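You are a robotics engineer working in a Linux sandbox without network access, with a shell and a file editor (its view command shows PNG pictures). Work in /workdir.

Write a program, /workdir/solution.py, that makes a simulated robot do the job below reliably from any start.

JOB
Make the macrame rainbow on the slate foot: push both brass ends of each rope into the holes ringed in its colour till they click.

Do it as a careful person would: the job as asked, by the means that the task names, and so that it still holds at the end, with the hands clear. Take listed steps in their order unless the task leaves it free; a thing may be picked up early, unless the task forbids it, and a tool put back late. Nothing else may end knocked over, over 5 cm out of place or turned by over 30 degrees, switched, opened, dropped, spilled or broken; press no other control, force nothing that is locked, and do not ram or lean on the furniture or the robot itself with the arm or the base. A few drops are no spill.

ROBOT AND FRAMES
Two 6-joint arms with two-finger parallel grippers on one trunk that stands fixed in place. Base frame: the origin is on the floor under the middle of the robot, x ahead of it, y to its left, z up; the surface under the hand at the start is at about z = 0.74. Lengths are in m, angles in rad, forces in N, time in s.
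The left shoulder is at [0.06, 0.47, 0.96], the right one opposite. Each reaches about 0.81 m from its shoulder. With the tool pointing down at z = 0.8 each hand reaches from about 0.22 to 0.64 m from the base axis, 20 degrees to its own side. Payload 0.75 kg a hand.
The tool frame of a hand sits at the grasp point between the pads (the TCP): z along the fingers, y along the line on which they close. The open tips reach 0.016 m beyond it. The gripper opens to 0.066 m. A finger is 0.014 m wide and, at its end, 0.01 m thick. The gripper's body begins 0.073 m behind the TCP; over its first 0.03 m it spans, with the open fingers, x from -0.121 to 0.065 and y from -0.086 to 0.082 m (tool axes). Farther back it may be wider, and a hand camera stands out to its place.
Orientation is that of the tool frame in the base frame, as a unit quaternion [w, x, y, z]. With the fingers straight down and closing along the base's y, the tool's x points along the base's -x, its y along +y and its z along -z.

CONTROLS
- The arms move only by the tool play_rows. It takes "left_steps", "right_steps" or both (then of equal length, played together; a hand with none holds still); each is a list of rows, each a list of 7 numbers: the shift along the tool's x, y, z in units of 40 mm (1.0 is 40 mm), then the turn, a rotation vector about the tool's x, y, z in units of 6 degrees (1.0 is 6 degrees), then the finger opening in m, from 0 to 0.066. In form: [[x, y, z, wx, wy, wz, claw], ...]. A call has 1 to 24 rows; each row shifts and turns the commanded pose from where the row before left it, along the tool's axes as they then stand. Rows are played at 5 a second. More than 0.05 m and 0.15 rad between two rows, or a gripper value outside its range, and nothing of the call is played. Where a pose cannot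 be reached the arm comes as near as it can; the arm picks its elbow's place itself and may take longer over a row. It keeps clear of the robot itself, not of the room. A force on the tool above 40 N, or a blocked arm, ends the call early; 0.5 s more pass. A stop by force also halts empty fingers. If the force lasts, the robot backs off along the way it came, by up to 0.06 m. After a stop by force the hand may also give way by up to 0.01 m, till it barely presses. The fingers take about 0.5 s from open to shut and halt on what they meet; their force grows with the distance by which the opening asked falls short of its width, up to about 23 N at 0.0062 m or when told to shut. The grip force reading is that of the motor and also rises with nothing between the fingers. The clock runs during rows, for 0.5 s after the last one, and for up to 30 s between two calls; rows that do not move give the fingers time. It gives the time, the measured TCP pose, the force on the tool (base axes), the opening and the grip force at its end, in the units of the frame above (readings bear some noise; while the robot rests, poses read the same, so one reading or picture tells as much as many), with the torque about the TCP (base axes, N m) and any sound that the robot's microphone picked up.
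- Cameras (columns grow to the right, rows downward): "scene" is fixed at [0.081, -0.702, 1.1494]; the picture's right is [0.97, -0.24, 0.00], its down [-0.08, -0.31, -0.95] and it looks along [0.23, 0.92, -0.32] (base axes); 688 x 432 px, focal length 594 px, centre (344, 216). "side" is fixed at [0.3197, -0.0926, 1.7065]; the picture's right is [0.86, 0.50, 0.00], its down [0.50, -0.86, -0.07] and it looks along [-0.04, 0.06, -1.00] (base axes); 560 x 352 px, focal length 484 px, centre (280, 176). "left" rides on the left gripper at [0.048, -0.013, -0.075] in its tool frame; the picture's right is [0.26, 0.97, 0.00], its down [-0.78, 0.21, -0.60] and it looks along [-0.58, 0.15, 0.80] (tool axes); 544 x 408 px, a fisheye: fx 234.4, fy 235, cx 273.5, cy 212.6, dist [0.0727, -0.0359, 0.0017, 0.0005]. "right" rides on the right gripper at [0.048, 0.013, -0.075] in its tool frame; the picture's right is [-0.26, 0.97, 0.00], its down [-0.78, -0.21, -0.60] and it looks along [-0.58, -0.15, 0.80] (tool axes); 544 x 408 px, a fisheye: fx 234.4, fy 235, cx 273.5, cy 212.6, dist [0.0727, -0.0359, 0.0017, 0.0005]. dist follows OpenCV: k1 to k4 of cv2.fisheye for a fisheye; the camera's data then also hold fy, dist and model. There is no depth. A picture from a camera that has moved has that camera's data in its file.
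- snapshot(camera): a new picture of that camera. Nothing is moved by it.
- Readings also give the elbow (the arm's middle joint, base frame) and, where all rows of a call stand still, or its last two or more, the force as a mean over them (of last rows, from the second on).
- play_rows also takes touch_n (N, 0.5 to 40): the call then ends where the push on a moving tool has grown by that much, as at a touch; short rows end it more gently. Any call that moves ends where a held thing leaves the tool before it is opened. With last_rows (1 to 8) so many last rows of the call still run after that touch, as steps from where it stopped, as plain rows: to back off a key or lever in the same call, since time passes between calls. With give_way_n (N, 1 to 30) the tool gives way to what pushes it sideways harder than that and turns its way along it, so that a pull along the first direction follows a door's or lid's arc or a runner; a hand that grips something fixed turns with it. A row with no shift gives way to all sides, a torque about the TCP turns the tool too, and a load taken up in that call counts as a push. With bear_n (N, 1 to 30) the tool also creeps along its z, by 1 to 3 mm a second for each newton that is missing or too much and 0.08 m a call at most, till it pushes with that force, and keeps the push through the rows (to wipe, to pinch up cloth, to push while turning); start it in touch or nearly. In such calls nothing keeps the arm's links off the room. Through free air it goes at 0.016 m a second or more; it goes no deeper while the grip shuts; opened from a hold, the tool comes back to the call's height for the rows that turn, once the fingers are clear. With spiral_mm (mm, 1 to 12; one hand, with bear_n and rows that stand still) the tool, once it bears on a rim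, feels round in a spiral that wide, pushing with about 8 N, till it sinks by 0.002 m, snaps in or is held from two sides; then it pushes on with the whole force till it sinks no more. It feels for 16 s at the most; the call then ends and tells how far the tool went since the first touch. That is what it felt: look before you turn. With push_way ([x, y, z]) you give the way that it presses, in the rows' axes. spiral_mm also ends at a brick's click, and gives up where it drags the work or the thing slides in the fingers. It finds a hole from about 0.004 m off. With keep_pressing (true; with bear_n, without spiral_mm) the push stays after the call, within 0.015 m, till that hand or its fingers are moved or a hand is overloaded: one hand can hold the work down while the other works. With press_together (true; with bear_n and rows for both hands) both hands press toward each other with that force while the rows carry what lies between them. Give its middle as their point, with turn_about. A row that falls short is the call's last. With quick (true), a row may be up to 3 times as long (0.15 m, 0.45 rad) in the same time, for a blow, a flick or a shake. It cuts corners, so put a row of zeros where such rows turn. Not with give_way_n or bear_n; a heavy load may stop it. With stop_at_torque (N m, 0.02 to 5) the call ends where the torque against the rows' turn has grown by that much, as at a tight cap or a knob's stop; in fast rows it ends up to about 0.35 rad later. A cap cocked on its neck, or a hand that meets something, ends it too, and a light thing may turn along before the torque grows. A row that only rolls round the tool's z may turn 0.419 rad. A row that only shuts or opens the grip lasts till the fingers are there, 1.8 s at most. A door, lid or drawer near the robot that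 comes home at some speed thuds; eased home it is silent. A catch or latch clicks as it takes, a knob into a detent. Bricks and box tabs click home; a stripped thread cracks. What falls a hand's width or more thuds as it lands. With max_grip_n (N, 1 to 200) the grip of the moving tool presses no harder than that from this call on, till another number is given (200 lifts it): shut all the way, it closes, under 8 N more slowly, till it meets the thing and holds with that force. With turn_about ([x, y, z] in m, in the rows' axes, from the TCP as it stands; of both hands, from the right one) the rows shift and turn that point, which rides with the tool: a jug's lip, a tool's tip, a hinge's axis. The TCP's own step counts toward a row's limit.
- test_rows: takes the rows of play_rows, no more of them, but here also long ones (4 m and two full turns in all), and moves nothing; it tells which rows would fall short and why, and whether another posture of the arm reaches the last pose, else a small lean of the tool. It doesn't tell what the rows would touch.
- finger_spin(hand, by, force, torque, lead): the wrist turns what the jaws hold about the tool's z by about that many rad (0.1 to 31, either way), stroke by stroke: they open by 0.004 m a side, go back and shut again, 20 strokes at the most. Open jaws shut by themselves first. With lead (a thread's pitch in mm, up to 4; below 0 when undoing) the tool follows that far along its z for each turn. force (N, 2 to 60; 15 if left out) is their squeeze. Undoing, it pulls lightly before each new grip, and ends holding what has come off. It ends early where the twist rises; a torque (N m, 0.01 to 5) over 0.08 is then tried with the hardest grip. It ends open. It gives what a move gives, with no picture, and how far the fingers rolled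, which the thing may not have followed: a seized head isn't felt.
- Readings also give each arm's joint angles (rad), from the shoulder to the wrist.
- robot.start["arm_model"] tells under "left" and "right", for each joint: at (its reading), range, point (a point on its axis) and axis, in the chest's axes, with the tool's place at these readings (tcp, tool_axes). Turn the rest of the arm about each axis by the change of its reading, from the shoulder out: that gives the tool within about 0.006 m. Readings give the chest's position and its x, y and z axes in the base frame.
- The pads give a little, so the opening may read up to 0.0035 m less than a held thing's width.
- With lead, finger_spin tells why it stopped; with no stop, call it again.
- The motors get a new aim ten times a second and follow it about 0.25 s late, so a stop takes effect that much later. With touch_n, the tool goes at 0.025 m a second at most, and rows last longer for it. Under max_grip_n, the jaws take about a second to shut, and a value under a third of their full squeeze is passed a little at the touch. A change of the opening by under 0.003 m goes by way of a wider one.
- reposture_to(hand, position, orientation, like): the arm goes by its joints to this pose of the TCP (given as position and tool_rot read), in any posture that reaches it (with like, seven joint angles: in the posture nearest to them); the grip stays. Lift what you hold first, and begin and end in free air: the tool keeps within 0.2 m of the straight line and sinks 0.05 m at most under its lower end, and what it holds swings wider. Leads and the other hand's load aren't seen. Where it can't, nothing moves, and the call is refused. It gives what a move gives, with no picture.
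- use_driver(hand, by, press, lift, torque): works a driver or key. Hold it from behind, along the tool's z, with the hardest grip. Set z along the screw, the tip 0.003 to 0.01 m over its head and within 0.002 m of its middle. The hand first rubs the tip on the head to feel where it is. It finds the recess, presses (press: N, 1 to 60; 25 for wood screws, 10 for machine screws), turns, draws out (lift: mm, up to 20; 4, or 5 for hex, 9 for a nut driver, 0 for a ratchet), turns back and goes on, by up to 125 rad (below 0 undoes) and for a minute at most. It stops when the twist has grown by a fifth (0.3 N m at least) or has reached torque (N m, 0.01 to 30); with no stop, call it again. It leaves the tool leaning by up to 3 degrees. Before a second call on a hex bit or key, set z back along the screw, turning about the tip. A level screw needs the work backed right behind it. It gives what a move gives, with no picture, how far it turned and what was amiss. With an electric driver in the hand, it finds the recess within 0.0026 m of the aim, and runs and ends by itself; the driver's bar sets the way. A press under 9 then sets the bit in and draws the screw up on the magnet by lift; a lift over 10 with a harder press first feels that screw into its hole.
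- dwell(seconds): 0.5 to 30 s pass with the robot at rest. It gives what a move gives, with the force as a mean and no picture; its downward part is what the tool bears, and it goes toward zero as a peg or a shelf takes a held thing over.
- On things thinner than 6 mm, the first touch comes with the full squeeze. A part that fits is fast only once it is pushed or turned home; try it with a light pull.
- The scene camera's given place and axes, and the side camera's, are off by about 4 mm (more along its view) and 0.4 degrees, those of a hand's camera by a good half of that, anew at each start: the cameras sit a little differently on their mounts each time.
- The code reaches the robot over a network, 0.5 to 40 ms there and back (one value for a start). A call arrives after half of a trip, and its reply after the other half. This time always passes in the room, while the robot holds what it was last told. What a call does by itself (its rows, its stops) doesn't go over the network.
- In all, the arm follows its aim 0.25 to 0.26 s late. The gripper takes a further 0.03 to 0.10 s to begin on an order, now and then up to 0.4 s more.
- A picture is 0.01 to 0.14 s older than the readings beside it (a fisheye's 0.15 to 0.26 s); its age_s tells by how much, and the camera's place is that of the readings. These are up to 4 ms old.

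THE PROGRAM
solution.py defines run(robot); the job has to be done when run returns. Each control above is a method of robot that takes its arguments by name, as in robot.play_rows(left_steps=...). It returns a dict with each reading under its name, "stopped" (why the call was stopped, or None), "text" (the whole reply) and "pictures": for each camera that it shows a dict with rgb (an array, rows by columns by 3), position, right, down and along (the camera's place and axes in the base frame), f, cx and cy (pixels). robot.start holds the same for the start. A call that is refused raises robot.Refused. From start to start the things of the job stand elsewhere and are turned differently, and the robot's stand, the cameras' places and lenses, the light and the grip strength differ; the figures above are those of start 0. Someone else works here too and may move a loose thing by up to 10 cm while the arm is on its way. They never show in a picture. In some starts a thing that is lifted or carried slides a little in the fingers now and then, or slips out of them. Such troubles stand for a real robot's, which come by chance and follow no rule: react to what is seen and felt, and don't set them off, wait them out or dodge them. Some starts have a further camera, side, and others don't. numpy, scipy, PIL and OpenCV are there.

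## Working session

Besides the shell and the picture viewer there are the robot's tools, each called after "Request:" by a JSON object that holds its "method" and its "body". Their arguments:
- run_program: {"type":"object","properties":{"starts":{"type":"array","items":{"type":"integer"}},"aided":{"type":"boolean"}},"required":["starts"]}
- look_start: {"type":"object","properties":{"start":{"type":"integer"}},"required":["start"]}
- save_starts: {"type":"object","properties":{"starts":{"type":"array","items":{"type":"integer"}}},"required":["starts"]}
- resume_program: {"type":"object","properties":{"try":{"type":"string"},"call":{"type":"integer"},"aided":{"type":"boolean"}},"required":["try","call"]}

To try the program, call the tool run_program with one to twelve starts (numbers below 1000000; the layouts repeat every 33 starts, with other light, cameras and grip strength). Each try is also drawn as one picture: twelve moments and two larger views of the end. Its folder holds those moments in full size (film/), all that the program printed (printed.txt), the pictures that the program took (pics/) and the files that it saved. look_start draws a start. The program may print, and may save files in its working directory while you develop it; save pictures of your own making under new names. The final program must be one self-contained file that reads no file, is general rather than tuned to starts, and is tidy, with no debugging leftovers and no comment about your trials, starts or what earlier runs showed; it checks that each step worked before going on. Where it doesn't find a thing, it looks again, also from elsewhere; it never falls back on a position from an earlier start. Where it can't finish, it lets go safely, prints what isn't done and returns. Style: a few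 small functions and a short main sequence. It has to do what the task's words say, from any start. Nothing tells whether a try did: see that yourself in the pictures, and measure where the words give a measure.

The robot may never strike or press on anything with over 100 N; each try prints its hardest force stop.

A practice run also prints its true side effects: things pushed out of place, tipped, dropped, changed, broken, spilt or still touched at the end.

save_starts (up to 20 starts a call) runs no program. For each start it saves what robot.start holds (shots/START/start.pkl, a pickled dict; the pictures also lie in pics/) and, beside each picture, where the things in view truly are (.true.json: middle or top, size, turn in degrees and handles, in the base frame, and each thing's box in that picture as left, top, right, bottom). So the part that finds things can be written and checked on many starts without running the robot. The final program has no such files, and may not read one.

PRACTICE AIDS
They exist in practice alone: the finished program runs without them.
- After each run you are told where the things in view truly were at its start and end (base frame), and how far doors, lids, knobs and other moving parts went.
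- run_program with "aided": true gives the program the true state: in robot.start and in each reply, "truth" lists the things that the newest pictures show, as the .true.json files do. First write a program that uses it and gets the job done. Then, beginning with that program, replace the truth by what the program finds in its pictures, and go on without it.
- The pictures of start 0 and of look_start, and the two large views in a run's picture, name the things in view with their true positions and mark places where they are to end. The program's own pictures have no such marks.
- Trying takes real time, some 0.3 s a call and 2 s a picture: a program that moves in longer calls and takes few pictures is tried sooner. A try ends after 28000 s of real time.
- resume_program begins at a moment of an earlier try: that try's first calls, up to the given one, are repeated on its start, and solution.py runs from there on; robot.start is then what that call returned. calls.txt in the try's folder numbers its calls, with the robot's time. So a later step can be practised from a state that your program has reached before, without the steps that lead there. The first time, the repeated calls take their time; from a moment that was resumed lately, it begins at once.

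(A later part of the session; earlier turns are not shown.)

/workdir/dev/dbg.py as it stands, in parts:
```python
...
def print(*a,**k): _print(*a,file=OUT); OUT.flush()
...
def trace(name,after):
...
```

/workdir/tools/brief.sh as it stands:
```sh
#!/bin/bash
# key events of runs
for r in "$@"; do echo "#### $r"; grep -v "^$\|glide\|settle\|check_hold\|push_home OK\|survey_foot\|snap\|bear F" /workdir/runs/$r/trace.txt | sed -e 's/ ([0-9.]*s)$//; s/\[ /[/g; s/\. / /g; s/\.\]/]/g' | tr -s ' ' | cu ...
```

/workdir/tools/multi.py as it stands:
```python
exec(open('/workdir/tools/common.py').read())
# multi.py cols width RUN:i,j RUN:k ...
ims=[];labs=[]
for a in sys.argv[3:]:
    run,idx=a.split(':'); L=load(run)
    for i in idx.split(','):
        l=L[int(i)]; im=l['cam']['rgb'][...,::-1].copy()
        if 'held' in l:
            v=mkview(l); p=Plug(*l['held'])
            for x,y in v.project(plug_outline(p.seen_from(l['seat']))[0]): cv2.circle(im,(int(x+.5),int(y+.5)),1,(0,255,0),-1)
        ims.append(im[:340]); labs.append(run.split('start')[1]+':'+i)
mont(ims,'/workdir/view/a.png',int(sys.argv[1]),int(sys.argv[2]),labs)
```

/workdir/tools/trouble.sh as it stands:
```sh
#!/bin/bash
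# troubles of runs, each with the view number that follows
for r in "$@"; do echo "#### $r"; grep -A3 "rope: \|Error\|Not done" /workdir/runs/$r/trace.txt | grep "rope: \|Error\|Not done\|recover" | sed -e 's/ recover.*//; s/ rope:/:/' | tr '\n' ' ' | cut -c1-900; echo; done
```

Request:
{"method": "run_program", "body": {"starts": [505,521,531,550,533,553,556,532,545,538,554,571], "aided": true}}

```text
start 505: the program ran to its end; ended at 686 s after 540 calls; force stops 0; side effects: none; picture: runs/059_start505/film.png
truly, at the start (base frame, m): blue rope middle [0.343, 0.016, 0.747]; blue rope brass end middle [0.346, 0.081, 0.748], turned -31.0 degrees; blue rope brass end middle [0.382, 0.063, 0.748], turned 155.0 degrees; yellow rope middle [0.289, -0.056, 0.753]; yellow rope brass end middle [0.265, 0.021, 0.748], turned -3.0 degrees; yellow rope brass end middle [0.305, 0.021, 0.748], turned -175.0 degrees; red rope middle [0.221, -0.101, 0.747]; red rope brass end middle [0.19, 0.0, 0.748], turned 9.0 degrees; red rope brass end middle [0.229, 0.004, 0.748], turned -174.0 degrees; slate rainbow foot middle [0.461, -0.052, 0.756], turned -90.0 degrees; rainbow picture card middle [0.518, 0.2, 0.803], turned -87.0 degrees; white cord middle [0.616, -0.188, 0.741]; maroon cord middle [0.616, 0.098, 0.741]
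truly, at the end (base frame, m): blue rope middle [0.46, -0.049, 0.838]; blue rope brass end middle [0.459, -0.089, 0.778], turned -4.0 degrees; blue rope brass end middle [0.46, -0.017, 0.778], turned 0.0 degrees; yellow rope middle [0.461, -0.053, 0.858]; yellow rope brass end middle [0.461, 0.01, 0.778], turned -23.0 degrees; yellow rope brass end middle [0.459, -0.116, 0.779], turned -5.0 degrees; red rope middle [0.469, -0.053, 0.877]; red rope brass end middle [0.459, -0.144, 0.778], turned 5.0 degrees; red rope brass end middle [0.461, 0.039, 0.778], turned -17.0 degrees; slate rainbow foot middle [0.46, -0.053, 0.756], turned -91.0 degrees; white cord middle [0.616, -0.188, 0.741]
SEATED {'red': {1, -1}, 'yellow': {1, -1}, 'blue': {1, -1}}

start 521: the program ran to its end; ended at 669 s after 539 calls; force stops 0; side effects: none; picture: runs/059_start521/film.png
truly, at the start (base frame, m): blue rope middle [0.348, -0.103, 0.747]; blue rope brass end middle [0.344, -0.04, 0.748], turned -16.0 degrees; blue rope brass end middle [0.383, -0.05, 0.748], turned 166.0 degrees; yellow rope middle [0.291, -0.245, 0.747]; yellow rope brass end middle [0.277, -0.163, 0.753], turned 85.0 degrees; yellow rope brass end middle [0.315, -0.163, 0.748], turned -180.0 degrees; red rope middle [0.258, -0.072, 0.747]; red rope brass end middle [0.188, 0.01, 0.748], turned 34.0 degrees; red rope brass end middle [0.223, 0.029, 0.748], turned -151.0 degrees; rainbow picture card middle [0.407, 0.169, 0.803], turned -111.0 degrees; slate rainbow foot middle [0.493, -0.093, 0.756], turned -91.0 degrees; white cord middle [0.616, -0.238, 0.741]; maroon cord middle [0.616, 0.048, 0.741]
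truly, at the end (base frame, m): blue rope middle [0.492, -0.093, 0.838]; blue rope brass end middle [0.49, -0.129, 0.778], turned -2.0 degrees; blue rope brass end middle [0.492, -0.058, 0.778], turned -2.0 degrees; yellow rope middle [0.493, -0.093, 0.858]; yellow rope brass end middle [0.49, -0.157, 0.778], turned 2.0 degrees; yellow rope brass end middle [0.493, -0.029, 0.778], turned 4.0 degrees; red rope middle [0.499, -0.091, 0.876]; red rope brass end middle [0.489, -0.185, 0.778], turned 52.0 degrees; red rope brass end middle [0.494, -0.002, 0.778], turned 25.0 degrees; slate rainbow foot middle [0.491, -0.093, 0.756], turned -91.0 degrees; white cord middle [0.616, -0.238, 0.741]; rainbow picture card middle [0.406, 0.17, 0.803], turned -111.0 degrees
SEATED {'red': {1, -1}, 'yellow': {1, -1}, 'blue': {1, -1}}

start 531: the program ran to its end; ended at 606 s after 516 calls; force stops 0; side effects: none; picture: runs/059_start531/film.png
truly, at the start (base frame, m): blue rope middle [0.361, -0.104, 0.747]; blue rope brass end middle [0.373, -0.042, 0.748], turned -31.0 degrees; blue rope brass end middle [0.408, -0.061, 0.748], turned 152.0 degrees; yellow rope middle [0.273, -0.009, 0.747]; yellow rope brass end middle [0.284, 0.078, 0.748], turned -107.0 degrees; yellow rope brass end middle [0.321, 0.06, 0.748], turned -135.0 degrees; red rope middle [0.249, -0.322, 0.753]; red rope brass end middle [0.338, -0.266, 0.749], turned -9.0 degrees; red rope brass end middle [0.335, -0.325, 0.749], turned 26.0 degrees; rainbow picture card middle [0.431, 0.202, 0.803], turned -104.0 degrees; slate rainbow foot middle [0.504, -0.08, 0.756], turned -95.0 degrees; white cord middle [0.616, -0.238, 0.741]; maroon cord middle [0.616, 0.048, 0.741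]
truly, at the end (base frame, m): blue rope middle [0.502, -0.081, 0.838]; blue rope brass end middle [0.498, -0.116, 0.779], turned -6.0 degrees; blue rope brass end middle [0.506, -0.046, 0.778], turned -4.0 degrees; yellow rope middle [0.505, -0.081, 0.857]; yellow rope brass end middle [0.495, -0.144, 0.778], turned -2.0 degrees; yellow rope brass end middle [0.509, -0.018, 0.778], turned -7.0 degrees; red rope middle [0.523, -0.087, 0.873]; red rope brass end middle [0.512, 0.01, 0.778], turned -180.0 degrees; red rope brass end middle [0.492, -0.172, 0.778], turned -149.0 degrees; white cord middle [0.616, -0.238, 0.741]; slate rainbow foot middle [0.502, -0.081, 0.756], turned -96.0 degrees; rainbow picture card middle [0.431, 0.202, 0.803], turned -104.0 degrees
SEATED {'red': {1, -1}, 'yellow': {1, -1}, 'blue': {1, -1}}

start 550: the program ran to its end; ended at 595 s after 491 calls; force stops 0; side effects: none; picture: runs/059_start550/film.png
truly, at the start (base frame, m): blue rope middle [0.354, -0.084, 0.747]; blue rope brass end middle [0.337, -0.023, 0.748], turned -4.0 degrees; blue rope brass end middle [0.377, -0.025, 0.748], turned 178.0 degrees; yellow rope middle [0.276, -0.045, 0.747]; yellow rope brass end middle [0.246, 0.037, 0.748], turned -3.0 degrees; yellow rope brass end middle [0.286, 0.037, 0.748], turned -178.0 degrees; red rope middle [0.214, -0.156, 0.747]; red rope brass end middle [0.194, -0.052, 0.748], turned 2.0 degrees; red rope brass end middle [0.234, -0.052, 0.748], turned 180.0 degrees; rainbow picture card middle [0.455, 0.177, 0.803], turned -110.0 degrees; slate rainbow foot middle [0.462, -0.122, 0.756], turned -94.0 degrees; white cord middle [0.616, -0.238, 0.741]; maroon cord middle [0.616, 0.048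, 0.741]
truly, at the end (base frame, m): blue rope middle [0.461, -0.123, 0.838]; blue rope brass end middle [0.457, -0.159, 0.778], turned -3.0 degrees; blue rope brass end middle [0.463, -0.087, 0.778], turned 4.0 degrees; yellow rope middle [0.46, -0.118, 0.858]; yellow rope brass end middle [0.455, -0.186, 0.778], turned -27.0 degrees; yellow rope brass end middle [0.465, -0.06, 0.778], turned 0.0 degrees; red rope middle [0.467, -0.124, 0.877]; red rope brass end middle [0.452, -0.214, 0.778], turned 1.0 degrees; red rope brass end middle [0.468, -0.032, 0.778], turned -13.0 degrees; slate rainbow foot middle [0.46, -0.123, 0.756], turned -95.0 degrees; white cord middle [0.616, -0.238, 0.741]; maroon cord middle [0.616, 0.048, 0.741]; rainbow picture card middle [0.455, 0.177, 0.803], turned -110.0 degrees
SEATED {'red': {1, -1}, 'yellow': {1, -1}, 'blue': {1, -1}}

start 533: the program ran to its end; ended at 690 s after 572 calls; force stops 0; side effects: none; picture: runs/059_start533/film.png
truly, at the start (base frame, m): blue rope middle [0.395, -0.128, 0.747]; blue rope brass end middle [0.351, -0.082, 0.748], turned 23.0 degrees; blue rope brass end middle [0.388, -0.065, 0.748], turned -154.0 degrees; yellow rope middle [0.29, -0.044, 0.747]; yellow rope brass end middle [0.277, 0.042, 0.748], turned -17.0 degrees; yellow rope brass end middle [0.316, 0.034, 0.748], turned 170.0 degrees; red rope middle [0.219, -0.093, 0.747]; red rope brass end middle [0.199, 0.009, 0.748], turned 8.0 degrees; red rope brass end middle [0.238, 0.014, 0.748], turned -173.0 degrees; slate rainbow foot middle [0.488, -0.136, 0.756], turned -96.0 degrees; rainbow picture card middle [0.466, 0.167, 0.803], turned -96.0 degrees; white cord middle [0.616, -0.238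, 0.741]; maroon cord middle [0.616, 0.048, 0.741]
truly, at the end (base frame, m): blue rope middle [0.487, -0.136, 0.838]; blue rope brass end middle [0.482, -0.172, 0.778], turned -7.0 degrees; blue rope brass end middle [0.49, -0.101, 0.778], turned -4.0 degrees; yellow rope middle [0.488, -0.132, 0.858]; yellow rope brass end middle [0.478, -0.2, 0.779], turned -4.0 degrees; yellow rope brass end middle [0.494, -0.074, 0.778], turned -8.0 degrees; red rope middle [0.504, -0.142, 0.874]; red rope brass end middle [0.475, -0.228, 0.779], turned 51.0 degrees; red rope brass end middle [0.498, -0.046, 0.778], turned -10.0 degrees; slate rainbow foot middle [0.486, -0.137, 0.756], turned -97.0 degrees; white cord middle [0.616, -0.238, 0.741]; rainbow picture card middle [0.466, 0.167, 0.803], turned -96.0 degrees; maroon cord middle [0.616, 0.048, 0.741]
SEATED {'red': {1, -1}, 'yellow': {1, -1}, 'blue': {1, -1}}

start 553: the program ran to its end; ended at 657 s after 548 calls; force stops 0; side effects: none; picture: runs/059_start553/film.png
truly, at the start (base frame, m): blue rope middle [0.341, -0.115, 0.756]; blue rope brass end middle [0.355, -0.051, 0.756], turned -178.0 degrees; blue rope brass end middle [0.4, -0.084, 0.748], turned -168.0 degrees; yellow rope middle [0.339, -0.045, 0.747]; yellow rope brass end middle [0.296, 0.03, 0.748], turned 75.0 degrees; yellow rope brass end middle [0.335, 0.04, 0.748], turned -163.0 degrees; red rope middle [0.265, -0.102, 0.747]; red rope brass end middle [0.201, -0.02, 0.748], turned 32.0 degrees; red rope brass end middle [0.236, 0.0, 0.748], turned -151.0 degrees; rainbow picture card middle [0.478, 0.145, 0.803], turned -103.0 degrees; slate rainbow foot middle [0.504, -0.158, 0.756], turned -68.0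 degrees
truly, at the end (base frame, m): blue rope middle [0.5, -0.163, 0.838]; blue rope brass end middle [0.511, -0.195, 0.778], turned 19.0 degrees; blue rope brass end middle [0.484, -0.129, 0.778], turned 23.0 degrees; yellow rope middle [0.499, -0.161, 0.858]; yellow rope brass end middle [0.522, -0.221, 0.778], turned 24.0 degrees; yellow rope brass end middle [0.474, -0.103, 0.778], turned 24.0 degrees; red rope middle [0.51, -0.159, 0.876]; red rope brass end middle [0.532, -0.247, 0.779], turned 56.0 degrees; red rope brass end middle [0.463, -0.077, 0.778], turned 20.0 degrees; slate rainbow foot middle [0.498, -0.162, 0.756], turned -68.0 degrees; rainbow picture card middle [0.478, 0.145, 0.803], turned -103.0 degrees
SEATED {'red': {1, -1}, 'yellow': {1, -1}, 'blue': {1, -1}}

start 556: the program ran to its end; ended at 1123 s after 914 calls; force stops 0; side effects: none; picture: runs/059_start556/film.png
truly, at the start (base frame, m): blue rope middle [0.336, 0.083, 0.762]; blue rope brass end middle [0.324, 0.019, 0.748], turned -174.0 degrees; blue rope brass end middle [0.381, 0.035, 0.749], turned -78.0 degrees; yellow rope middle [0.315, -0.011, 0.747]; yellow rope brass end middle [0.298, 0.075, 0.748], turned -6.0 degrees; yellow rope brass end middle [0.349, 0.069, 0.748], turned -132.0 degrees; red rope middle [0.285, 0.044, 0.755]; red rope brass end middle [0.257, -0.06, 0.748], turned -16.0 degrees; red rope brass end middle [0.2, -0.029, 0.749], turned -55.0 degrees; rainbow picture card middle [0.517, 0.147, 0.803], turned -84.0 degrees; slate rainbow foot middle [0.501, -0.116, 0.756], turned -105.0 degrees; maroon cord middle [0.616, 0.048, 0.741]; white cord middle [0.616, -0.238, 0.741]
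truly, at the end (base frame, m): blue rope middle [0.499, -0.119, 0.838]; blue rope brass end middle [0.49, -0.15, 0.779], turned -14.0 degrees; blue rope brass end middle [0.509, -0.082, 0.778], turned -7.0 degrees; yellow rope middle [0.504, -0.118, 0.857]; yellow rope brass end middle [0.482, -0.178, 0.779], turned -11.0 degrees; yellow rope brass end middle [0.517, -0.055, 0.778], turned -11.0 degrees; red rope middle [0.496, -0.116, 0.875]; red rope brass end middle [0.474, -0.204, 0.778], turned -15.0 degrees; red rope brass end middle [0.525, -0.028, 0.778], turned -38.0 degrees; slate rainbow foot middle [0.5, -0.116, 0.756], turned -106.0 degrees; white cord middle [0.616, -0.238, 0.741]
SEATED {'red': {1, -1}, 'yellow': {1, -1}, 'blue': {1, -1}}

start 532: the program ran to its end; ended at 725 s after 598 calls; force stops 0; side effects: none; picture: runs/059_start532/film.png
truly, at the start (base frame, m): blue rope middle [0.315, -0.069, 0.768]; blue rope brass end middle [0.375, -0.047, 0.749], turned 154.0 degrees; blue rope brass end middle [0.37, -0.103, 0.749], turned 171.0 degrees; yellow rope middle [0.319, -0.085, 0.747]; yellow rope brass end middle [0.296, -0.003, 0.748], turned 1.0 degrees; yellow rope brass end middle [0.338, 0.0, 0.748], turned 86.0 degrees; red rope middle [0.215, -0.076, 0.747]; red rope brass end middle [0.2, 0.029, 0.748], turned -1.0 degrees; red rope brass end middle [0.24, 0.027, 0.748], turned 176.0 degrees; slate rainbow foot middle [0.488, -0.061, 0.756], turned -88.0 degrees; rainbow picture card middle [0.513, 0.193, 0.803], turned -81.0 degrees; white cord middle [0.616, -0.238, 0.741]; maroon cord middle [0.616, 0.048, 0.741]
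truly, at the end (base frame, m): blue rope middle [0.484, -0.062, 0.838]; blue rope brass end middle [0.486, -0.098, 0.778], turned -5.0 degrees; blue rope brass end middle [0.485, -0.027, 0.778], turned -2.0 degrees; yellow rope middle [0.486, -0.062, 0.858]; yellow rope brass end middle [0.486, -0.126, 0.778], turned 3.0 degrees; yellow rope brass end middle [0.485, 0.001, 0.778], turned -1.0 degrees; red rope middle [0.496, -0.062, 0.877]; red rope brass end middle [0.486, -0.154, 0.778], turned 28.0 degrees; red rope brass end middle [0.485, 0.029, 0.778], turned -1.0 degrees; slate rainbow foot middle [0.485, -0.062, 0.756], turned -90.0 degrees; white cord middle [0.616, -0.238, 0.741]; maroon cord middle [0.616, 0.048, 0.741]
SEATED {'red': {1, -1}, 'yellow': {1, -1}, 'blue': {1, -1}}

start 545: the program ran to its end; ended at 706 s after 587 calls; force stops 0; side effects: none; picture: runs/059_start545/film.png
truly, at the start (base frame, m): blue rope middle [0.316, 0.078, 0.747]; blue rope brass end middle [0.315, 0.012, 0.749], turned -35.0 degrees; blue rope brass end middle [0.264, 0.036, 0.748], turned -34.0 degrees; yellow rope middle [0.313, -0.015, 0.747]; yellow rope brass end middle [0.313, 0.068, 0.748], turned -10.0 degrees; yellow rope brass end middle [0.355, 0.06, 0.748], turned -93.0 degrees; red rope middle [0.262, -0.108, 0.747]; red rope brass end middle [0.188, -0.033, 0.748], turned 36.0 degrees; red rope brass end middle [0.221, -0.01, 0.748], turned -148.0 degrees; rainbow picture card middle [0.475, 0.193, 0.803], turned -60.0 degrees; slate rainbow foot middle [0.475, -0.072, 0.756], turned -92.0 degrees; white cord middle [0.616, -0.188, 0.741]; maroon cord middle [0.616, 0.098, 0.741]
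truly, at the end (base frame, m): blue rope middle [0.47, -0.074, 0.838]; blue rope brass end middle [0.469, -0.11, 0.778], turned -19.0 degrees; blue rope brass end middle [0.474, -0.039, 0.778], turned -10.0 degrees; yellow rope middle [0.472, -0.079, 0.857]; yellow rope brass end middle [0.467, -0.138, 0.779], turned -6.0 degrees; yellow rope brass end middle [0.476, -0.011, 0.778], turned -6.0 degrees; red rope middle [0.481, -0.076, 0.877]; red rope brass end middle [0.465, -0.165, 0.779], turned 2.0 degrees; red rope brass end middle [0.478, 0.017, 0.778], turned -27.0 degrees; slate rainbow foot middle [0.471, -0.074, 0.756], turned -94.0 degrees; white cord middle [0.616, -0.188, 0.741]; rainbow picture card middle [0.475, 0.193, 0.803], turned -60.0 degrees
SEATED {'red': {1, -1}, 'yellow': {1, -1}, 'blue': {1, -1}}

start 538: the program ran to its end; ended at 629 s after 523 calls; force stops 0; side effects: none; picture: runs/059_start538/film.png
truly, at the start (base frame, m): blue rope middle [0.343, 0.016, 0.747]; blue rope brass end middle [0.346, 0.081, 0.748], turned -31.0 degrees; blue rope brass end middle [0.382, 0.063, 0.748], turned 155.0 degrees; yellow rope middle [0.289, -0.056, 0.753]; yellow rope brass end middle [0.265, 0.021, 0.748], turned -3.0 degrees; yellow rope brass end middle [0.305, 0.021, 0.748], turned -174.0 degrees; red rope middle [0.221, -0.101, 0.747]; red rope brass end middle [0.19, 0.0, 0.748], turned 9.0 degrees; red rope brass end middle [0.229, 0.005, 0.748], turned -174.0 degrees; slate rainbow foot middle [0.462, -0.052, 0.756], turned -90.0 degrees; rainbow picture card middle [0.518, 0.2, 0.803], turned -86.0 degrees; white cord middle [0.616, -0.188, 0.741]; maroon cord middle [0.616, 0.098, 0.741]
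truly, at the end (base frame, m): blue rope middle [0.46, -0.049, 0.838]; blue rope brass end middle [0.459, -0.088, 0.779], turned 2.0 degrees; blue rope brass end middle [0.46, -0.017, 0.778], turned 1.0 degrees; yellow rope middle [0.463, -0.053, 0.858]; yellow rope brass end middle [0.461, 0.011, 0.778], turned -31.0 degrees; yellow rope brass end middle [0.459, -0.116, 0.779], turned -4.0 degrees; red rope middle [0.473, -0.052, 0.876]; red rope brass end middle [0.458, -0.144, 0.778], turned 29.0 degrees; red rope brass end middle [0.461, 0.039, 0.779], turned -4.0 degrees; slate rainbow foot middle [0.46, -0.052, 0.756], turned -91.0 degrees; white cord middle [0.616, -0.188, 0.741]; rainbow picture card middle [0.518, 0.2, 0.803], turned -86.0 degrees; maroon cord middle [0.616, 0.098, 0.741]
SEATED {'red': {1, -1}, 'yellow': {1, -1}, 'blue': {1, -1}}

start 554: the program ran to its end; ended at 604 s after 495 calls; force stops 0; side effects: none; picture: runs/059_start554/film.png
truly, at the start (base frame, m): blue rope middle [0.348, -0.103, 0.747]; blue rope brass end middle [0.344, -0.04, 0.748], turned -16.0 degrees; blue rope brass end middle [0.383, -0.05, 0.748], turned 166.0 degrees; yellow rope middle [0.291, -0.245, 0.747]; yellow rope brass end middle [0.277, -0.163, 0.753], turned 85.0 degrees; yellow rope brass end middle [0.315, -0.163, 0.748], turned -180.0 degrees; red rope middle [0.258, -0.072, 0.747]; red rope brass end middle [0.188, 0.01, 0.748], turned 34.0 degrees; red rope brass end middle [0.223, 0.029, 0.748], turned -151.0 degrees; rainbow picture card middle [0.407, 0.169, 0.803], turned -111.0 degrees; slate rainbow foot middle [0.493, -0.093, 0.756], turned -91.0 degrees; white cord middle [0.616, -0.238, 0.741]; maroon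 cord middle [0.616, 0.048, 0.741]
truly, at the end (base frame, m): blue rope middle [0.489, -0.094, 0.838]; blue rope brass end middle [0.487, -0.13, 0.778], turned -5.0 degrees; blue rope brass end middle [0.49, -0.059, 0.778], turned -3.0 degrees; yellow rope middle [0.489, -0.094, 0.858]; yellow rope brass end middle [0.487, -0.158, 0.778], turned 3.0 degrees; yellow rope brass end middle [0.491, -0.031, 0.778], turned 14.0 degrees; red rope middle [0.486, -0.092, 0.877]; red rope brass end middle [0.486, -0.186, 0.779], turned 5.0 degrees; red rope brass end middle [0.492, -0.003, 0.778], turned 26.0 degrees; slate rainbow foot middle [0.489, -0.094, 0.756], turned -92.0 degrees; white cord middle [0.616, -0.238, 0.741]; rainbow picture card middle [0.407, 0.169, 0.803], turned -111.0 degrees; maroon cord middle [0.616, 0.048, 0.741]
SEATED {'red': {1, -1}, 'yellow': {1, -1}, 'blue': {1, -1}}

start 571: the program ran to its end; ended at 1046 s after 852 calls; force stops 0; side effects: none; picture: runs/059_start571/film.png
truly, at the start (base frame, m): blue rope middle [0.343, 0.016, 0.747]; blue rope brass end middle [0.346, 0.081, 0.748], turned -31.0 degrees; blue rope brass end middle [0.382, 0.063, 0.748], turned 155.0 degrees; yellow rope middle [0.289, -0.056, 0.753]; yellow rope brass end middle [0.265, 0.021, 0.748], turned -3.0 degrees; yellow rope brass end middle [0.305, 0.021, 0.748], turned -175.0 degrees; red rope middle [0.221, -0.101, 0.747]; red rope brass end middle [0.19, 0.0, 0.748], turned 9.0 degrees; red rope brass end middle [0.229, 0.004, 0.748], turned -174.0 degrees; rainbow picture card middle [0.518, 0.2, 0.803], turned -87.0 degrees; slate rainbow foot middle [0.461, -0.052, 0.756], turned -90.0 degrees; maroon cord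 middle [0.616, 0.098, 0.741]; white cord middle [0.616, -0.188, 0.741]
truly, at the end (base frame, m): blue rope middle [0.454, -0.049, 0.837]; blue rope brass end middle [0.459, -0.089, 0.778], turned 0.0 degrees; blue rope brass end middle [0.46, -0.017, 0.778], turned 10.0 degrees; yellow rope middle [0.472, -0.055, 0.839]; yellow rope brass end middle [0.461, 0.01, 0.779], turned 98.0 degrees; yellow rope brass end middle [0.459, -0.116, 0.778], turned 130.0 degrees; red rope middle [0.468, -0.053, 0.877]; red rope brass end middle [0.458, -0.144, 0.779], turned 3.0 degrees; red rope brass end middle [0.461, 0.038, 0.778], turned -18.0 degrees; slate rainbow foot middle [0.46, -0.053, 0.756], turned -91.0 degrees; white cord middle [0.616, -0.188, 0.741]
SEATED {'red': {1, -1}, 'yellow': {1, -1}, 'blue': {1, -1}}
```

```bash
cd /workdir; tools/trouble.sh $(cd runs; ls -d 059_*); tools/brief.sh 059_start571 | cut -c1-190 | sed -n 20,140p
```

```text
#### 059_start505
red: something is in the fingers' way [44 57s v10] 

#### 059_start521

#### 059_start531
blue: the grip is too shallow [334 386s v64] 

#### 059_start532

#### 059_start533
blue: the arm fell short: stopped in row 8 (right hand): the held thing left the tool; the commanded pose is now the measured one [391 467s v70] 

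#### 059_start538

#### 059_start545
yellow: something is in the fingers' way [227 268s v46] 

#### 059_start550

#### 059_start553

#### 059_start554
yellow: the grip is too shallow [229 286s v42] 

#### 059_start556
red: something is in the fingers' way [56 62s v14] red: something is in the fingers' way [91 107s v22] red: something is in the fingers' way [196 239s v48] red: the grip is too shallow [276 342s v66] blue: the pin sticks in its hole [771 952s v151] 

#### 059_start571
yellow: something is in the fingers' way [243 299s v49] yellow: something is in the fingers' way [299 370s v63] yellow: something is in the fingers' way [354 438s v76] yellow: something is in the fingers' way [406 503s v89] yellow: something is in the fingers' way [468 577s v103] 

[153 188s v31] pick_up held [4.6 -0 11 ] ang 56 fit 0.24 w 0.0141
[158 193s v31] carry_second heading 0
[167 204s v33] enter_hole probe -1.7 depth 4.7 tip [-0.3 92.3 -4.7]
[172 210s v33] press True depth 13.8
[185 226s v35] inspect {'red': {1, -1}, 'yellow': set(), 'blue': set()}
[203 241s v41] loose_ends yellow 0.85@[264 12 747][-0 1 -0] 0.80@[302 14 748][0.1 1 -0 ]
[203 241s v41] crosses_on_top True
[203 241s v41] plan_grasp cost 1.14 at [302 14 748] (foot [-158 66 -24]) ax [0.05 1 -0.02] z [0.1 0.45 -0.89] op 0.021 y3.5 wrist 1
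[203 241s v41] rope_in_the_way blue
[221 259s v47] loose_ends blue 0.62@[342 74 749][0.5 0.9 -0.1] 0.61@[378 56 750][0.4 0.9 -0.1]
[227 266s v49] loose_ends blue 0.77@[342 74 749][0.5 0.9 -0.1] 0.75@[378 56 750][0.4 0.9 -0.1]
[227 266s v49] plan_drag cost 0.47 at [319 -5 748] (foot [-141 48 -24]) ax [0.21 -0.98 0 ] z [0.04 0.01 -1 ] op 0.021 y3.5 wrist 1 shift [-0 60 8] n3
yellow rope: something is in the fingers' way
[243 299s v49] recover opening 0.066
[262 315s v55] loose_ends yellow 0.78@[264 13 748][-0 1 -0] 0.77@[304 17 748][0 1 -0]
[262 315s v55] crosses_on_top True
[262 315s v55] plan_grasp cost 0.74 at [304 17 748] (foot [-157 69 -24]) ax [0.03 1 -0 ] z [0.01 0.47 -0.88] op 0.021 y3.5 wrist 1
[262 315s v55] rope_in_the_way blue
[281 334s v61] loose_ends blue 0.65@[342 74 750][0.4 0.9 -0.1] 0.59@[379 56 750][0.4 0.9 -0.1]
[287 341s v63] loose_ends blue 0.75@[342 74 749][0.4 0.9 -0.1] 0.72@[379 56 749][0.4 0.9 -0.1]
[287 341s v63] plan_drag cost 0.67 at [318 4 748] (foot [-142 57 -24]) ax [-0.02 1 0 ] z [0.07 0 -1 ] op 0.021 y-3.5 wrist 1 shift [-0 60 8] n3
yellow rope: something is in the fingers' way
[299 370s v63] recover opening 0.066
[318 386s v69] loose_ends yellow 0.85@[265 19 748][-0.1 1 -0 ] 0.80@[307 24 749][-0 1 -0]
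[318 386s v69] crosses_on_top True
[318 386s v69] plan_grasp cost 1.44 at [307 24 749] (foot [-154 76 -23]) ax [-0.02 1 -0.02] z [0.13 0.46 -0.88] op 0.021 y3.5 wrist 1
[318 386s v69] rope_in_the_way blue
[336 403s v75] loose_ends blue 0.62@[380 57 749][0.4 0.9 -0.1] 0.60@[343 74 750][0.4 0.9 -0.1]
[339 407s v76] loose_ends blue 0.76@[380 57 749][0.4 0.9 -0.1] 0.73@[342 74 749][0.4 0.9 -0.1]
[339 407s v76] plan_drag cost 1.61 at [323 -4 748] (foot [-137 48 -24]) ax [-0.2 0.98 0 ] z [-0.02 0.26 -0.97] op 0.021 y-3.5 wrist 1 shift [-0 100 8] n3
yellow rope: something is in the fingers' way
[354 438s v76] recover opening 0.066
[373 453s v82] loose_ends yellow 0.82@[265 24 748][-0.2 1 -0 ] 0.82@[304 32 748][-0.1 1 -0 ]
[373 453s v82] crosses_on_top True
[373 453s v82] plan_grasp cost 1.13 at [304 32 748] (foot [-157 84 -24]) ax [-0.11 0.99 -0.01] z [-0.01 0.46 -0.89] op 0.021 y3.5 wrist 1
[373 453s v82] rope_in_the_way blue
[391 470s v88] loose_ends blue 0.63@[343 75 749][0.4 0.9 -0.1] 0.60@[382 58 750][0.4 0.9 -0.1]
[394 474s v89] loose_ends blue 0.76@[343 75 749][0.4 0.9 -0.1] 0.73@[382 58 749][0.4 0.9 -0.1]
[394 474s v89] plan_drag cost 0.68 at [332 -16 748] (foot [-128 36 -24]) ax [0.71 -0.71 0 ] z [0.04 0.04 -1 ] op 0.021 y3.5 wrist 1 shift [ -0 -320 8] n3
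yellow rope: something is in the fingers' way
[406 503s v89] recover opening 0.066
[426 520s v95] loose_ends yellow 0.88@[264 24 747][-0.2 1 -0 ] 0.80@[304 31 748][-0.1 1 -0 ]
[426 520s v95] crosses_on_top True
[426 520s v95] plan_grasp cost 1.37 at [304 31 748] (foot [-157 83 -24]) ax [-0.1 1 -0 ] z [0 0.47 -0.88] op 0.020 y0.0 wrist 1
[426 520s v95] rope_in_the_way blue
[445 538s v101] loose_ends blue 0.66@[343 75 749][0.4 0.9 -0.1] 0.65@[382 58 751][0.4 0.9 -0.1]
[451 544s v103] loose_ends blue 0.76@[343 75 749][0.4 0.9 -0 ] 0.75@[382 58 750][0.4 0.9 -0.1]
[451 544s v103] plan_drag cost 0.80 at [332 -16 748] (foot [-128 37 -24]) ax [-0.7 0.72 0 ] z [0.04 0.04 -1 ] op 0.021 y-3.5 wrist 1 shift [ -0 -320 8] n3
yellow rope: something is in the fingers' way
[468 577s v103] recover opening 0.066
[486 591s v109] loose_ends yellow 0.83@[265 24 748][-0.2 1 0 ] 0.79@[304 32 748][-0.1 1 0 ]
[486 591s v109] plan_grasp cost 0.72 at [265 24 748] (foot [-196 75 -24]) ax [-0.18 0.98 0 ] z [-0.13 0.46 -0.88] op 0.021 y3.5 wrist 1
[486 591s v109] bends_left False
[492 601s v110] refine_plug moved [0.2 -0.1 -0.2] score 0.92 close 0.97
[495 604s v111] sidestep 0.4 score 1.00
[500 610s v112] pick_up held [2.1 0 14.9] ang 63 fit 0.45 w 0.0144
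[516 628s v114] carry_first heading 0 side 1
[529 646s v116] enter_hole probe -1.7 depth 0.4 tip [-0.2 66 -0.4]
[533 650s v117] withdraw depth -6.8
[543 665s v118] enter_hole probe -3.7 depth -0.1 tip [-3.2 66.8 0.1]
[547 669s v119] withdraw depth -4.4
[556 683s v120] enter_hole probe 0.5 depth 5.7 tip [2.1 63.7 -5.7]
[561 690s v120] press True depth 14.0
[578 709s v123] loose_ends yellow 0.73@[443 40 799][-0.1 -0.1 -1 ]
[586 716s v125] loose_ends yellow 0.80@[444 41 799][-0.2 -0.2 -1 ]
[586 716s v125] plan_grasp cost 1.77 at [444 41 799] (foot [-16 95 27]) ax [-0.16 -0.16 -0.97] z [0.79 -0.09 -0.6 ] op 0.021 y-3.5 wrist 1
[589 722s v126] refine_plug moved [0.4 0.5 -1.7] score 0.83 close 0.91
[592 726s v127] sidestep -0.2 score 0.83
[603 741s v128] pick_up held [2.7 0 10.7] ang 68 fit 0.30 w 0.0146
[609 747s v128] carry_second heading 0
[622 764s v130] enter_hole probe -1.7 depth 0.4 tip [ 1 -62.2 -0.4]
[625 767s v131] withdraw depth -5.2
[637 785s v132] enter_hole probe -3.7 depth 0.1 tip [-1.1 -61.2 -0.1]
[640 788s v133] withdraw depth -5.2
[659 814s v135] enter_hole probe 0.5 depth 6.7 tip [ 2.3 -64.1 -6.7]
[664 821s v135] press True depth 13.2
[677 835s v137] inspect {'red': {1, -1}, 'yellow': {1, -1}, 'blue': set()}
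[695 850s v143] loose_ends blue 0.62@[343 78 749][0.4 0.9 -0.1] 0.60@[384 61 750][0.4 0.9 -0.1]
[698 854s v144] loose_ends blue 0.76@[343 78 749][0.4 0.9 -0.1] 0.73@[384 61 750][0.4 0.9 -0.1]
[698 854s v144] plan_grasp cost 0.20 at [343 78 749] (foot [-117 131 -23]) ax [0.4 0.92 -0.05] z [0.16 0.39 -0.91] op 0.029 y0.0 wrist 1
[698 854s v144] bends_left True
[705 865s v145] refine_plug moved [-0.4 -0.3 0.2] score 0.82 close 0.86
[709 870s v146] sidestep 0.3 score 0.90
[714 876s v147] pick_up held [2 -0 13.6] ang 65 fit 0.64 w 0.0143
[730 894s v149] carry_first heading -0 side -1
[739 906s v151] enter_hole probe -1.7 depth 4.1 tip [ 1.8 -36.9 -4.1]
[744 912s v151] press True depth 13.9
[763 933s v154] loose_ends blue 0.84@[421 -40 787][-0.2 0.1 -1 ]
[763 933s v154] plan_grasp cost 0.00 at [421 -40 787] (foot [-37 14 15]) ax [-0.22 0.08 -0.97] z [0.75 -0.06 -0.66] op 0.029 y-0.0 wrist 1
[766 937s v155] refine_plug moved [0 0.1 -0.1] score 0.92 close 0.90
[769 941s v156] sidestep 0.3 score 0.93
[775 948s v157] pick_up held [3.1 0 13.5] ang 62 fit 0.23 w 0.0144
[780 952s v157] carry_second heading 0
[792 968s v159] enter_hole probe -1.7 depth 1.3 tip [1.5 36 -1.3]
[797 974s v160] withdraw depth -4.9
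[817 1001s v162] enter_hole probe -3.7 depth 0.2 tip [-1.3 38.1 -0.2]
[822 1007s v163] withdraw depth -5.1
[832 1022s v164] enter_hole probe 0.5 depth 4.0 tip [2.4 35.5 -4 ]
[837 1028s v164] press True depth 14.0
[850 1044s v166] inspect {'red': {1, -1}, 'yellow': {1, -1}, 'blue': {1, -1}}
RSS 305
SEATED {'red': {1, -1}, 'yellow': {1, -1}, 'blue': {1, -1}}
```

View /workdir/runs/059_start571/film.png

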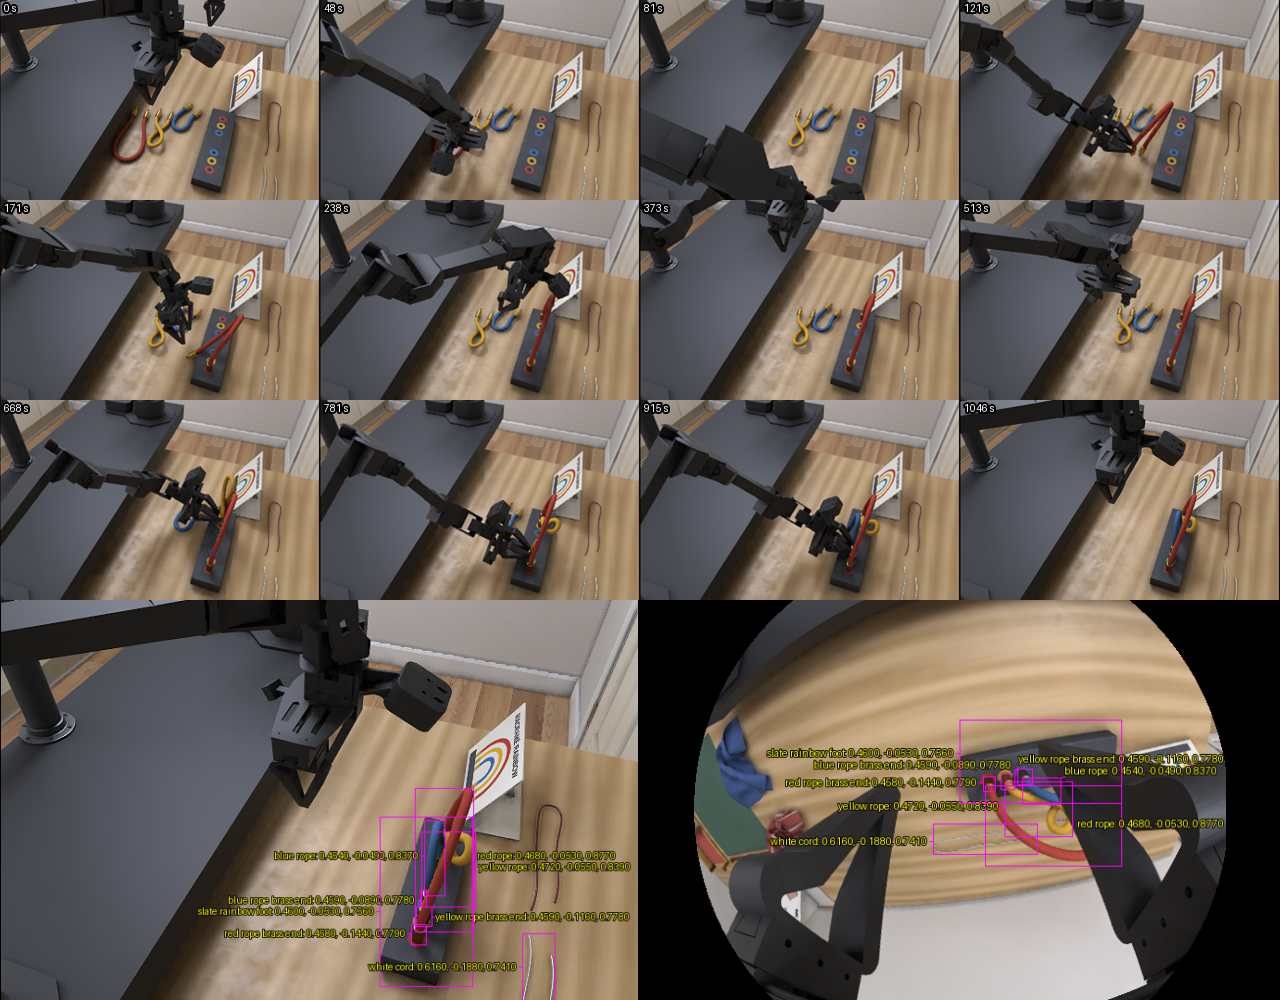

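```bash
cd /workdir; grep -B4 "fingers' way" runs/059_start571/trace.txt | cut -c1-200; grep -B4 "fingers' way" runs/059_start556/trace.txt runs/059_start505/trace.txt runs/059_start545/trace.txt -h | cut -c1-200; python tools/multi.py 4 480 059_start571:45,46,47,49,61,75,88,101
```

```text
[227 266s v49] loose_ends blue 0.77@[342.  74. 749.][ 0.5  0.9 -0.1] 0.75@[378.  56. 750.][ 0.4  0.9 -0.1] (3.2s)
[227 266s v49] plan_drag cost 0.47 at [319.  -5. 748.] (foot [-141.   48.  -24.]) ax [ 0.21 -0.98  0.  ] z [ 0.04  0.01 -1.  ] op 0.021 y3.5 wrist 1 shift [-0. 60.  8.] n3 (9.9s)
[236 289s v49]      settle miss [-0.6 -0.4 -0.6] [-0.1  0.  -0.1] F [ 5. 10. -3.]
[237 291s v49]      glide miss [ 1.4  4.  15.7] [ 0.5 -1.  -0.4] F [ -6. -10.  17.]
yellow rope: something is in the fingers' way
--
[287 341s v63] loose_ends blue 0.75@[342.  74. 749.][ 0.4  0.9 -0.1] 0.72@[379.  56. 749.][ 0.4  0.9 -0.1] (3.9s)
[287 341s v63] plan_drag cost 0.67 at [318.   4. 748.] (foot [-142.   57.  -24.]) ax [-0.02  1.    0.  ] z [ 0.07  0.   -1.  ] op 0.021 y-3.5 wrist 1 shift [-0. 60.  8.] n3 (14.8s)
[292 360s v63]      settle miss [-0.4 -1.2 -0.2] [ 0.1 -0.   0.1] F [-2. -4.  3.]
[293 362s v63]      glide miss [ 2.   6.7 15.8] [-0.5  1.  -0.1] F [-6. -9. 16.]
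yellow rope: something is in the fingers' way
--
[339 407s v76] loose_ends blue 0.76@[380.  57. 749.][ 0.4  0.9 -0.1] 0.73@[342.  74. 749.][ 0.4  0.9 -0.1] (1.9s)
[339 407s v76] plan_drag cost 1.61 at [323.  -4. 748.] (foot [-137.   48.  -24.]) ax [-0.2   0.98  0.  ] z [-0.02  0.26 -0.97] op 0.021 y-3.5 wrist 1 shift [ -0. 100.   8.] n3 (7.4s)
[347 427s v76]      settle miss [-0.2  0.1  0.2] [-0.2  0.  -0.3] F [ 6.  8. -3.]
[348 430s v76]      glide miss [ 3.2  2.9 10.9] [-0.4  0.9  0.3] F [-4. -9. 12.]
yellow rope: something is in the fingers' way
--
[394 474s v89] loose_ends blue 0.76@[343.  75. 749.][ 0.4  0.9 -0.1] 0.73@[382.  58. 749.][ 0.4  0.9 -0.1] (5.6s)
[394 474s v89] plan_drag cost 0.68 at [332. -16. 748.] (foot [-128.   36.  -24.]) ax [ 0.71 -0.71  0.  ] z [ 0.04  0.04 -1.  ] op 0.021 y3.5 wrist 1 shift [  -0. -320.    8.] n3 (11.6s)
[399 492s v89]      settle miss [ 0.3  0.4 -0.4] [-0.3 -0.1  0.3] F [-5. -9.  2.]
[400 494s v89]      glide miss [0.4 0.1 8.3] [0.2 0.1 0.3] F [-5. -8. 14.]
yellow rope: something is in the fingers' way
--
[451 544s v103] loose_ends blue 0.76@[343.  75. 749.][ 0.4  0.9 -0. ] 0.75@[382.  58. 750.][ 0.4  0.9 -0.1] (2.7s)
[451 544s v103] plan_drag cost 0.80 at [332. -16. 748.] (foot [-128.   37.  -24.]) ax [-0.7   0.72  0.  ] z [ 0.04  0.04 -1.  ] op 0.021 y-3.5 wrist 1 shift [  -0. -320.    8.] n3 (5.7s)
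[461 566s v103]      settle miss [-0.3 -0.3 -0.3] [ 0.  -0.2 -0. ] F [-0.  2. -5.]
[462 569s v103]      glide miss [1.  2.4 9.1] [-0.6  0.1  0. ] F [-5. -9. 10.]
yellow rope: something is in the fingers' way
[46 47s v13]      settle miss [ 0.4  0.3 -0.4] [-0.  -0.1 -0.1] F [1. 4. 1.]
[47 47s v14] sidestep 0.4 score 0.92 (0.0s)
[49 50s v14]      settle miss [ 0.5  0.2 -0.1] [ 0.3 -0.1 -0.2] F [ 4.  9. -4.]
[50 52s v14]      glide miss [ 4.5  6.8 13.5] [-0.1 -1.7  0.1] F [4. 7. 7.]
red rope: something is in the fingers' way
--
[80 82s v22] plan_grasp cost 2.88 at [259. -54. 748.] (foot [-249.   -4.  -24.]) ax [-0.51 -0.86 -0.03] z [-0.21 -0.38 -0.9 ] op 0.020 y-0.0 wrist 1 (0.7s)
[80 82s v22] plan_drag cost 1.67 at [274. -32. 748.] (foot [-241.   21.  -24.]) ax [-0.38 -0.93  0.  ] z [-0.02  0.01 -1.  ] op 0.020 y-0.0 wrist 1 shift [  60. -240.    8.] n2 (11.7s)
[84 97s v22]      settle miss [-0.6  0.6 -0.9] [ 0.1 -0.1 -0.1] F [-3. -5.  2.]
[85 99s v22]      glide miss [-0.6  0.5 10.9] [-0.1 -0.1  0.3] F [-5. -8. 19.]
red rope: something is in the fingers' way
--
[183 221s v47]      settle miss [0.8 0.3 0.2] [0.3 0.1 0.1] F [ -2. -10.   4.]
[184 221s v48] sidestep 0.0 score 0.02 (0.0s)
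[189 229s v48]      settle miss [-0.2 -0.8 -0.4] [-0.   0.2 -0.1] F [ -5. -12.   2.]
[190 230s v48]      glide miss [-4.4  6.2 12.5] [ 1.1 -0.7 -0.4] F [ -6. -11.  13.]
red rope: something is in the fingers' way
--
[34 29s v10] plan_grasp cost 4.30 at [228.  -4. 749.] (foot [-233.   48.  -23.]) ax [-0.1   0.99  0.02] z [-0.45  0.44 -0.78] op 0.021 y3.5 wrist 1 (0.6s)
[34 29s v10] plan_drag cost 0.69 at [ 261. -140.  748.] (foot [-199.  -88.  -24.]) ax [-0.69 -0.72  0.  ] z [-0.01  0.01 -1.  ] op 0.038 y-0.0 wrist 1 shift [ 160. -240.    8.] n2 (20.6s)
[37 47s v10]      settle miss [ 0.6 -0.2  0.3] [-0.3 -0.2  0.6] F [0. 0. 3.]
[38 49s v10]      glide miss [2.9 2.1 7.2] [ 0.2 -0.7  0. ] F [-4. -8. 16.]
red rope: something is in the fingers' way
--
[213 241s v46] loose_ends blue 0.80@[257.  45. 748.][-0.5 -0.9  0. ] 0.67@[307.  21. 748.][-0.3 -0.9 -0. ] (2.3s)
[213 241s v46] plan_drag cost 2.36 at [320.  56. 748.] (foot [-150.  116.  -24.]) ax [0.5  0.87 0.  ] z [ 0.26  0.43 -0.87] op 0.020 y-0.0 wrist 1 shift [20. 60.  8.] n3 (6.5s)
[220 258s v46]      settle miss [-0.8 -0.7 -0.1] [0.  0.1 0.1] F [-3. -7.  3.]
[221 260s v46]      glide miss [ 4.5  8.9 16.1] [-0.2  2.2  0.3] F [-3. -9. 12.]
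yellow rope: something is in the fingers' way
```

View /workdir/view/a.png

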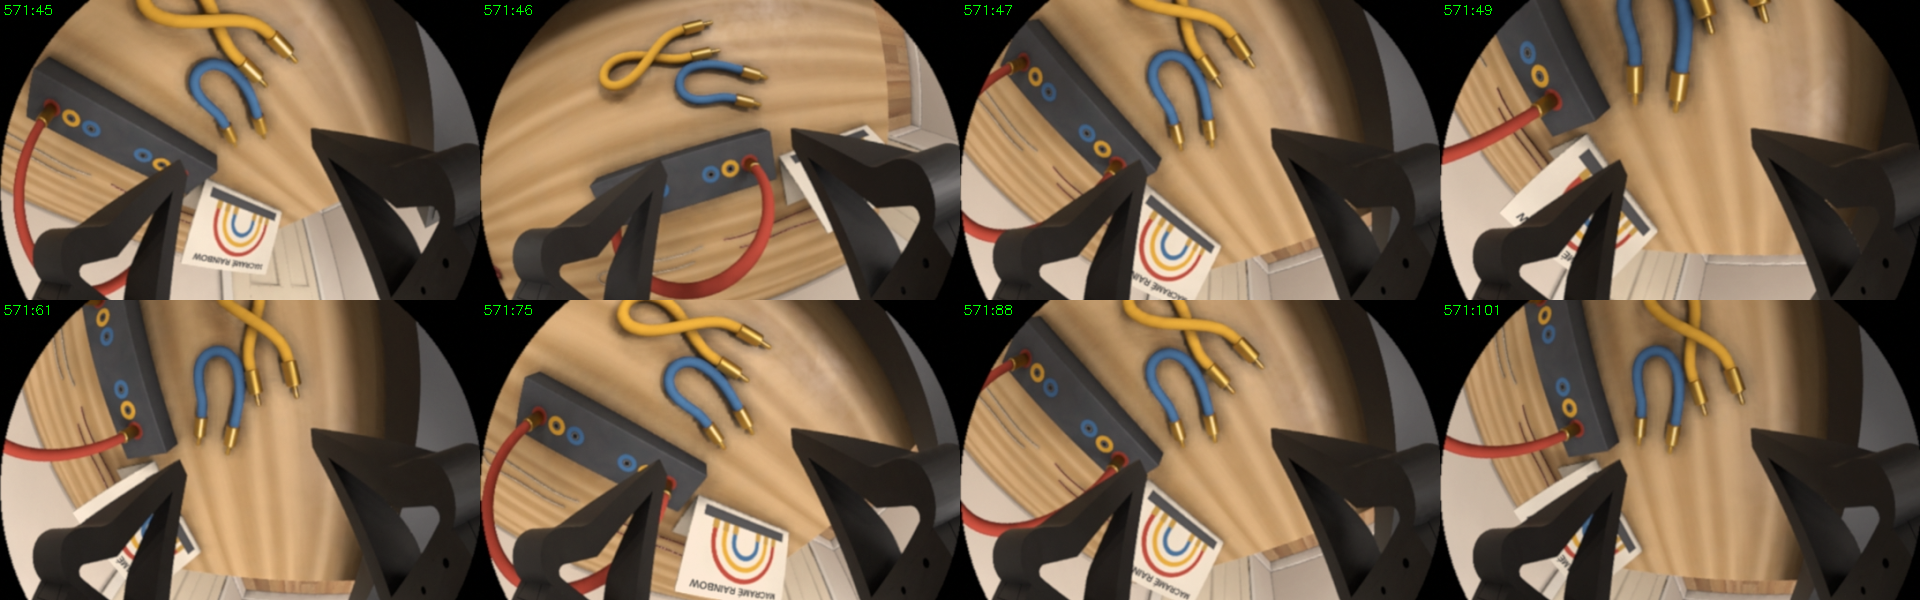

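```bash
cd /workdir; cat > tools/dragstat.py <<'E'
import re,glob,sys,collections
S=collections.defaultdict(collections.Counter)
for f in sorted(glob.glob('/workdir/runs/0*/trace.txt')):
    if int(f.split('/')[3][:3])<int(sys.argv[1]): continue
    last=None
    for line in open(f):
        m=re.search(r'(plan_drag|plan_rehang|plan_grasp) cost ([\d.]+).* op ([\d.]+)',line)
        if m: last=(m[1],m[3],'c<1' if float(m[2])<1 else 'c<2' if float(m[2])<2 else 'c>2')
        elif last and ('drag_clear done' in line or 'pick_up held' in line): S[last]['ok']+=1; last=None
        elif last and 'rope: ' in line: S[last][line.split('rope: ')[1][:22]]+=1; last=None
for k in sorted(S): print(k,dict(S[k]))
E
python tools/dragstat.py 33
```

```text
('plan_drag', '0.020', 'c<1') {'ok': 2, 'the arm fell short: st': 1}
('plan_drag', '0.020', 'c<2') {'ok': 1, 'something is in the fi': 2}
('plan_drag', '0.020', 'c>2') {'the arm fell short: st': 1, 'something is in the fi': 3, 'ok': 1}
('plan_drag', '0.021', 'c<1') {'ok': 30, 'something is in the fi': 10, 'the fingers closed on ': 3}
('plan_drag', '0.021', 'c<2') {'something is in the fi': 4, 'ok': 8, 'the arm fell short: ou': 2}
('plan_drag', '0.021', 'c>2') {'something is in the fi': 1, 'the fingers closed on ': 1, 'the arm fell short: ou': 4, 'ok': 1}
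('plan_drag', '0.029', 'c<1') {'ok': 70, 'the arm fell short: st': 1}
('plan_drag', '0.029', 'c<2') {'ok': 3, 'something is in the fi': 1}
('plan_drag', '0.038', 'c<1') {'ok': 18, 'something is in the fi': 1}
('plan_drag', '0.038', 'c<2') {'ok': 10}
('plan_drag', '0.038', 'c>2') {'ok': 4, 'something is in the fi': 1}
('plan_grasp', '0.020', 'c<1') {'ok': 12}
('plan_grasp', '0.020', 'c<2') {'ok': 5, 'something is in the fi': 2}
('plan_grasp', '0.020', 'c>2') {'ok': 2}
('plan_grasp', '0.021', 'c<1') {'ok': 162, 'the plug is hidden, or': 1, 'something is in the fi': 9, 'the fingers closed on ': 4, 'the grip is too shallo': 2}
('plan_grasp', '0.021', 'c<2') {'the plug is hidden, or': 1, 'ok': 43, 'the grip is too shallo': 2, 'something is in the fi': 1}
('plan_grasp', '0.021', 'c>2') {'ok': 15, 'the grip is too shallo': 3, 'something is in the fi': 4, 'the fingers closed on ': 1}
('plan_grasp', '0.029', 'c<1') {'ok': 273, 'the fingers closed on ': 1, 'the plug is hidden, or': 2, 'the grip is too shallo': 1}
('plan_grasp', '0.029', 'c<2') {'ok': 25}
('plan_grasp', '0.029', 'c>2') {'something is in the fi': 2, 'ok': 5, 'the grip is too shallo': 2}
('plan_rehang', '0.021', 'c<1') {'the fingers closed on ': 3, 'ok': 6}
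('plan_rehang', '0.021', 'c<2') {'ok': 1, 'the fingers closed on ': 3}
('plan_rehang', '0.021', 'c>2') {'ok': 1}
('plan_rehang', '0.029', 'c<1') {'ok': 8}
```

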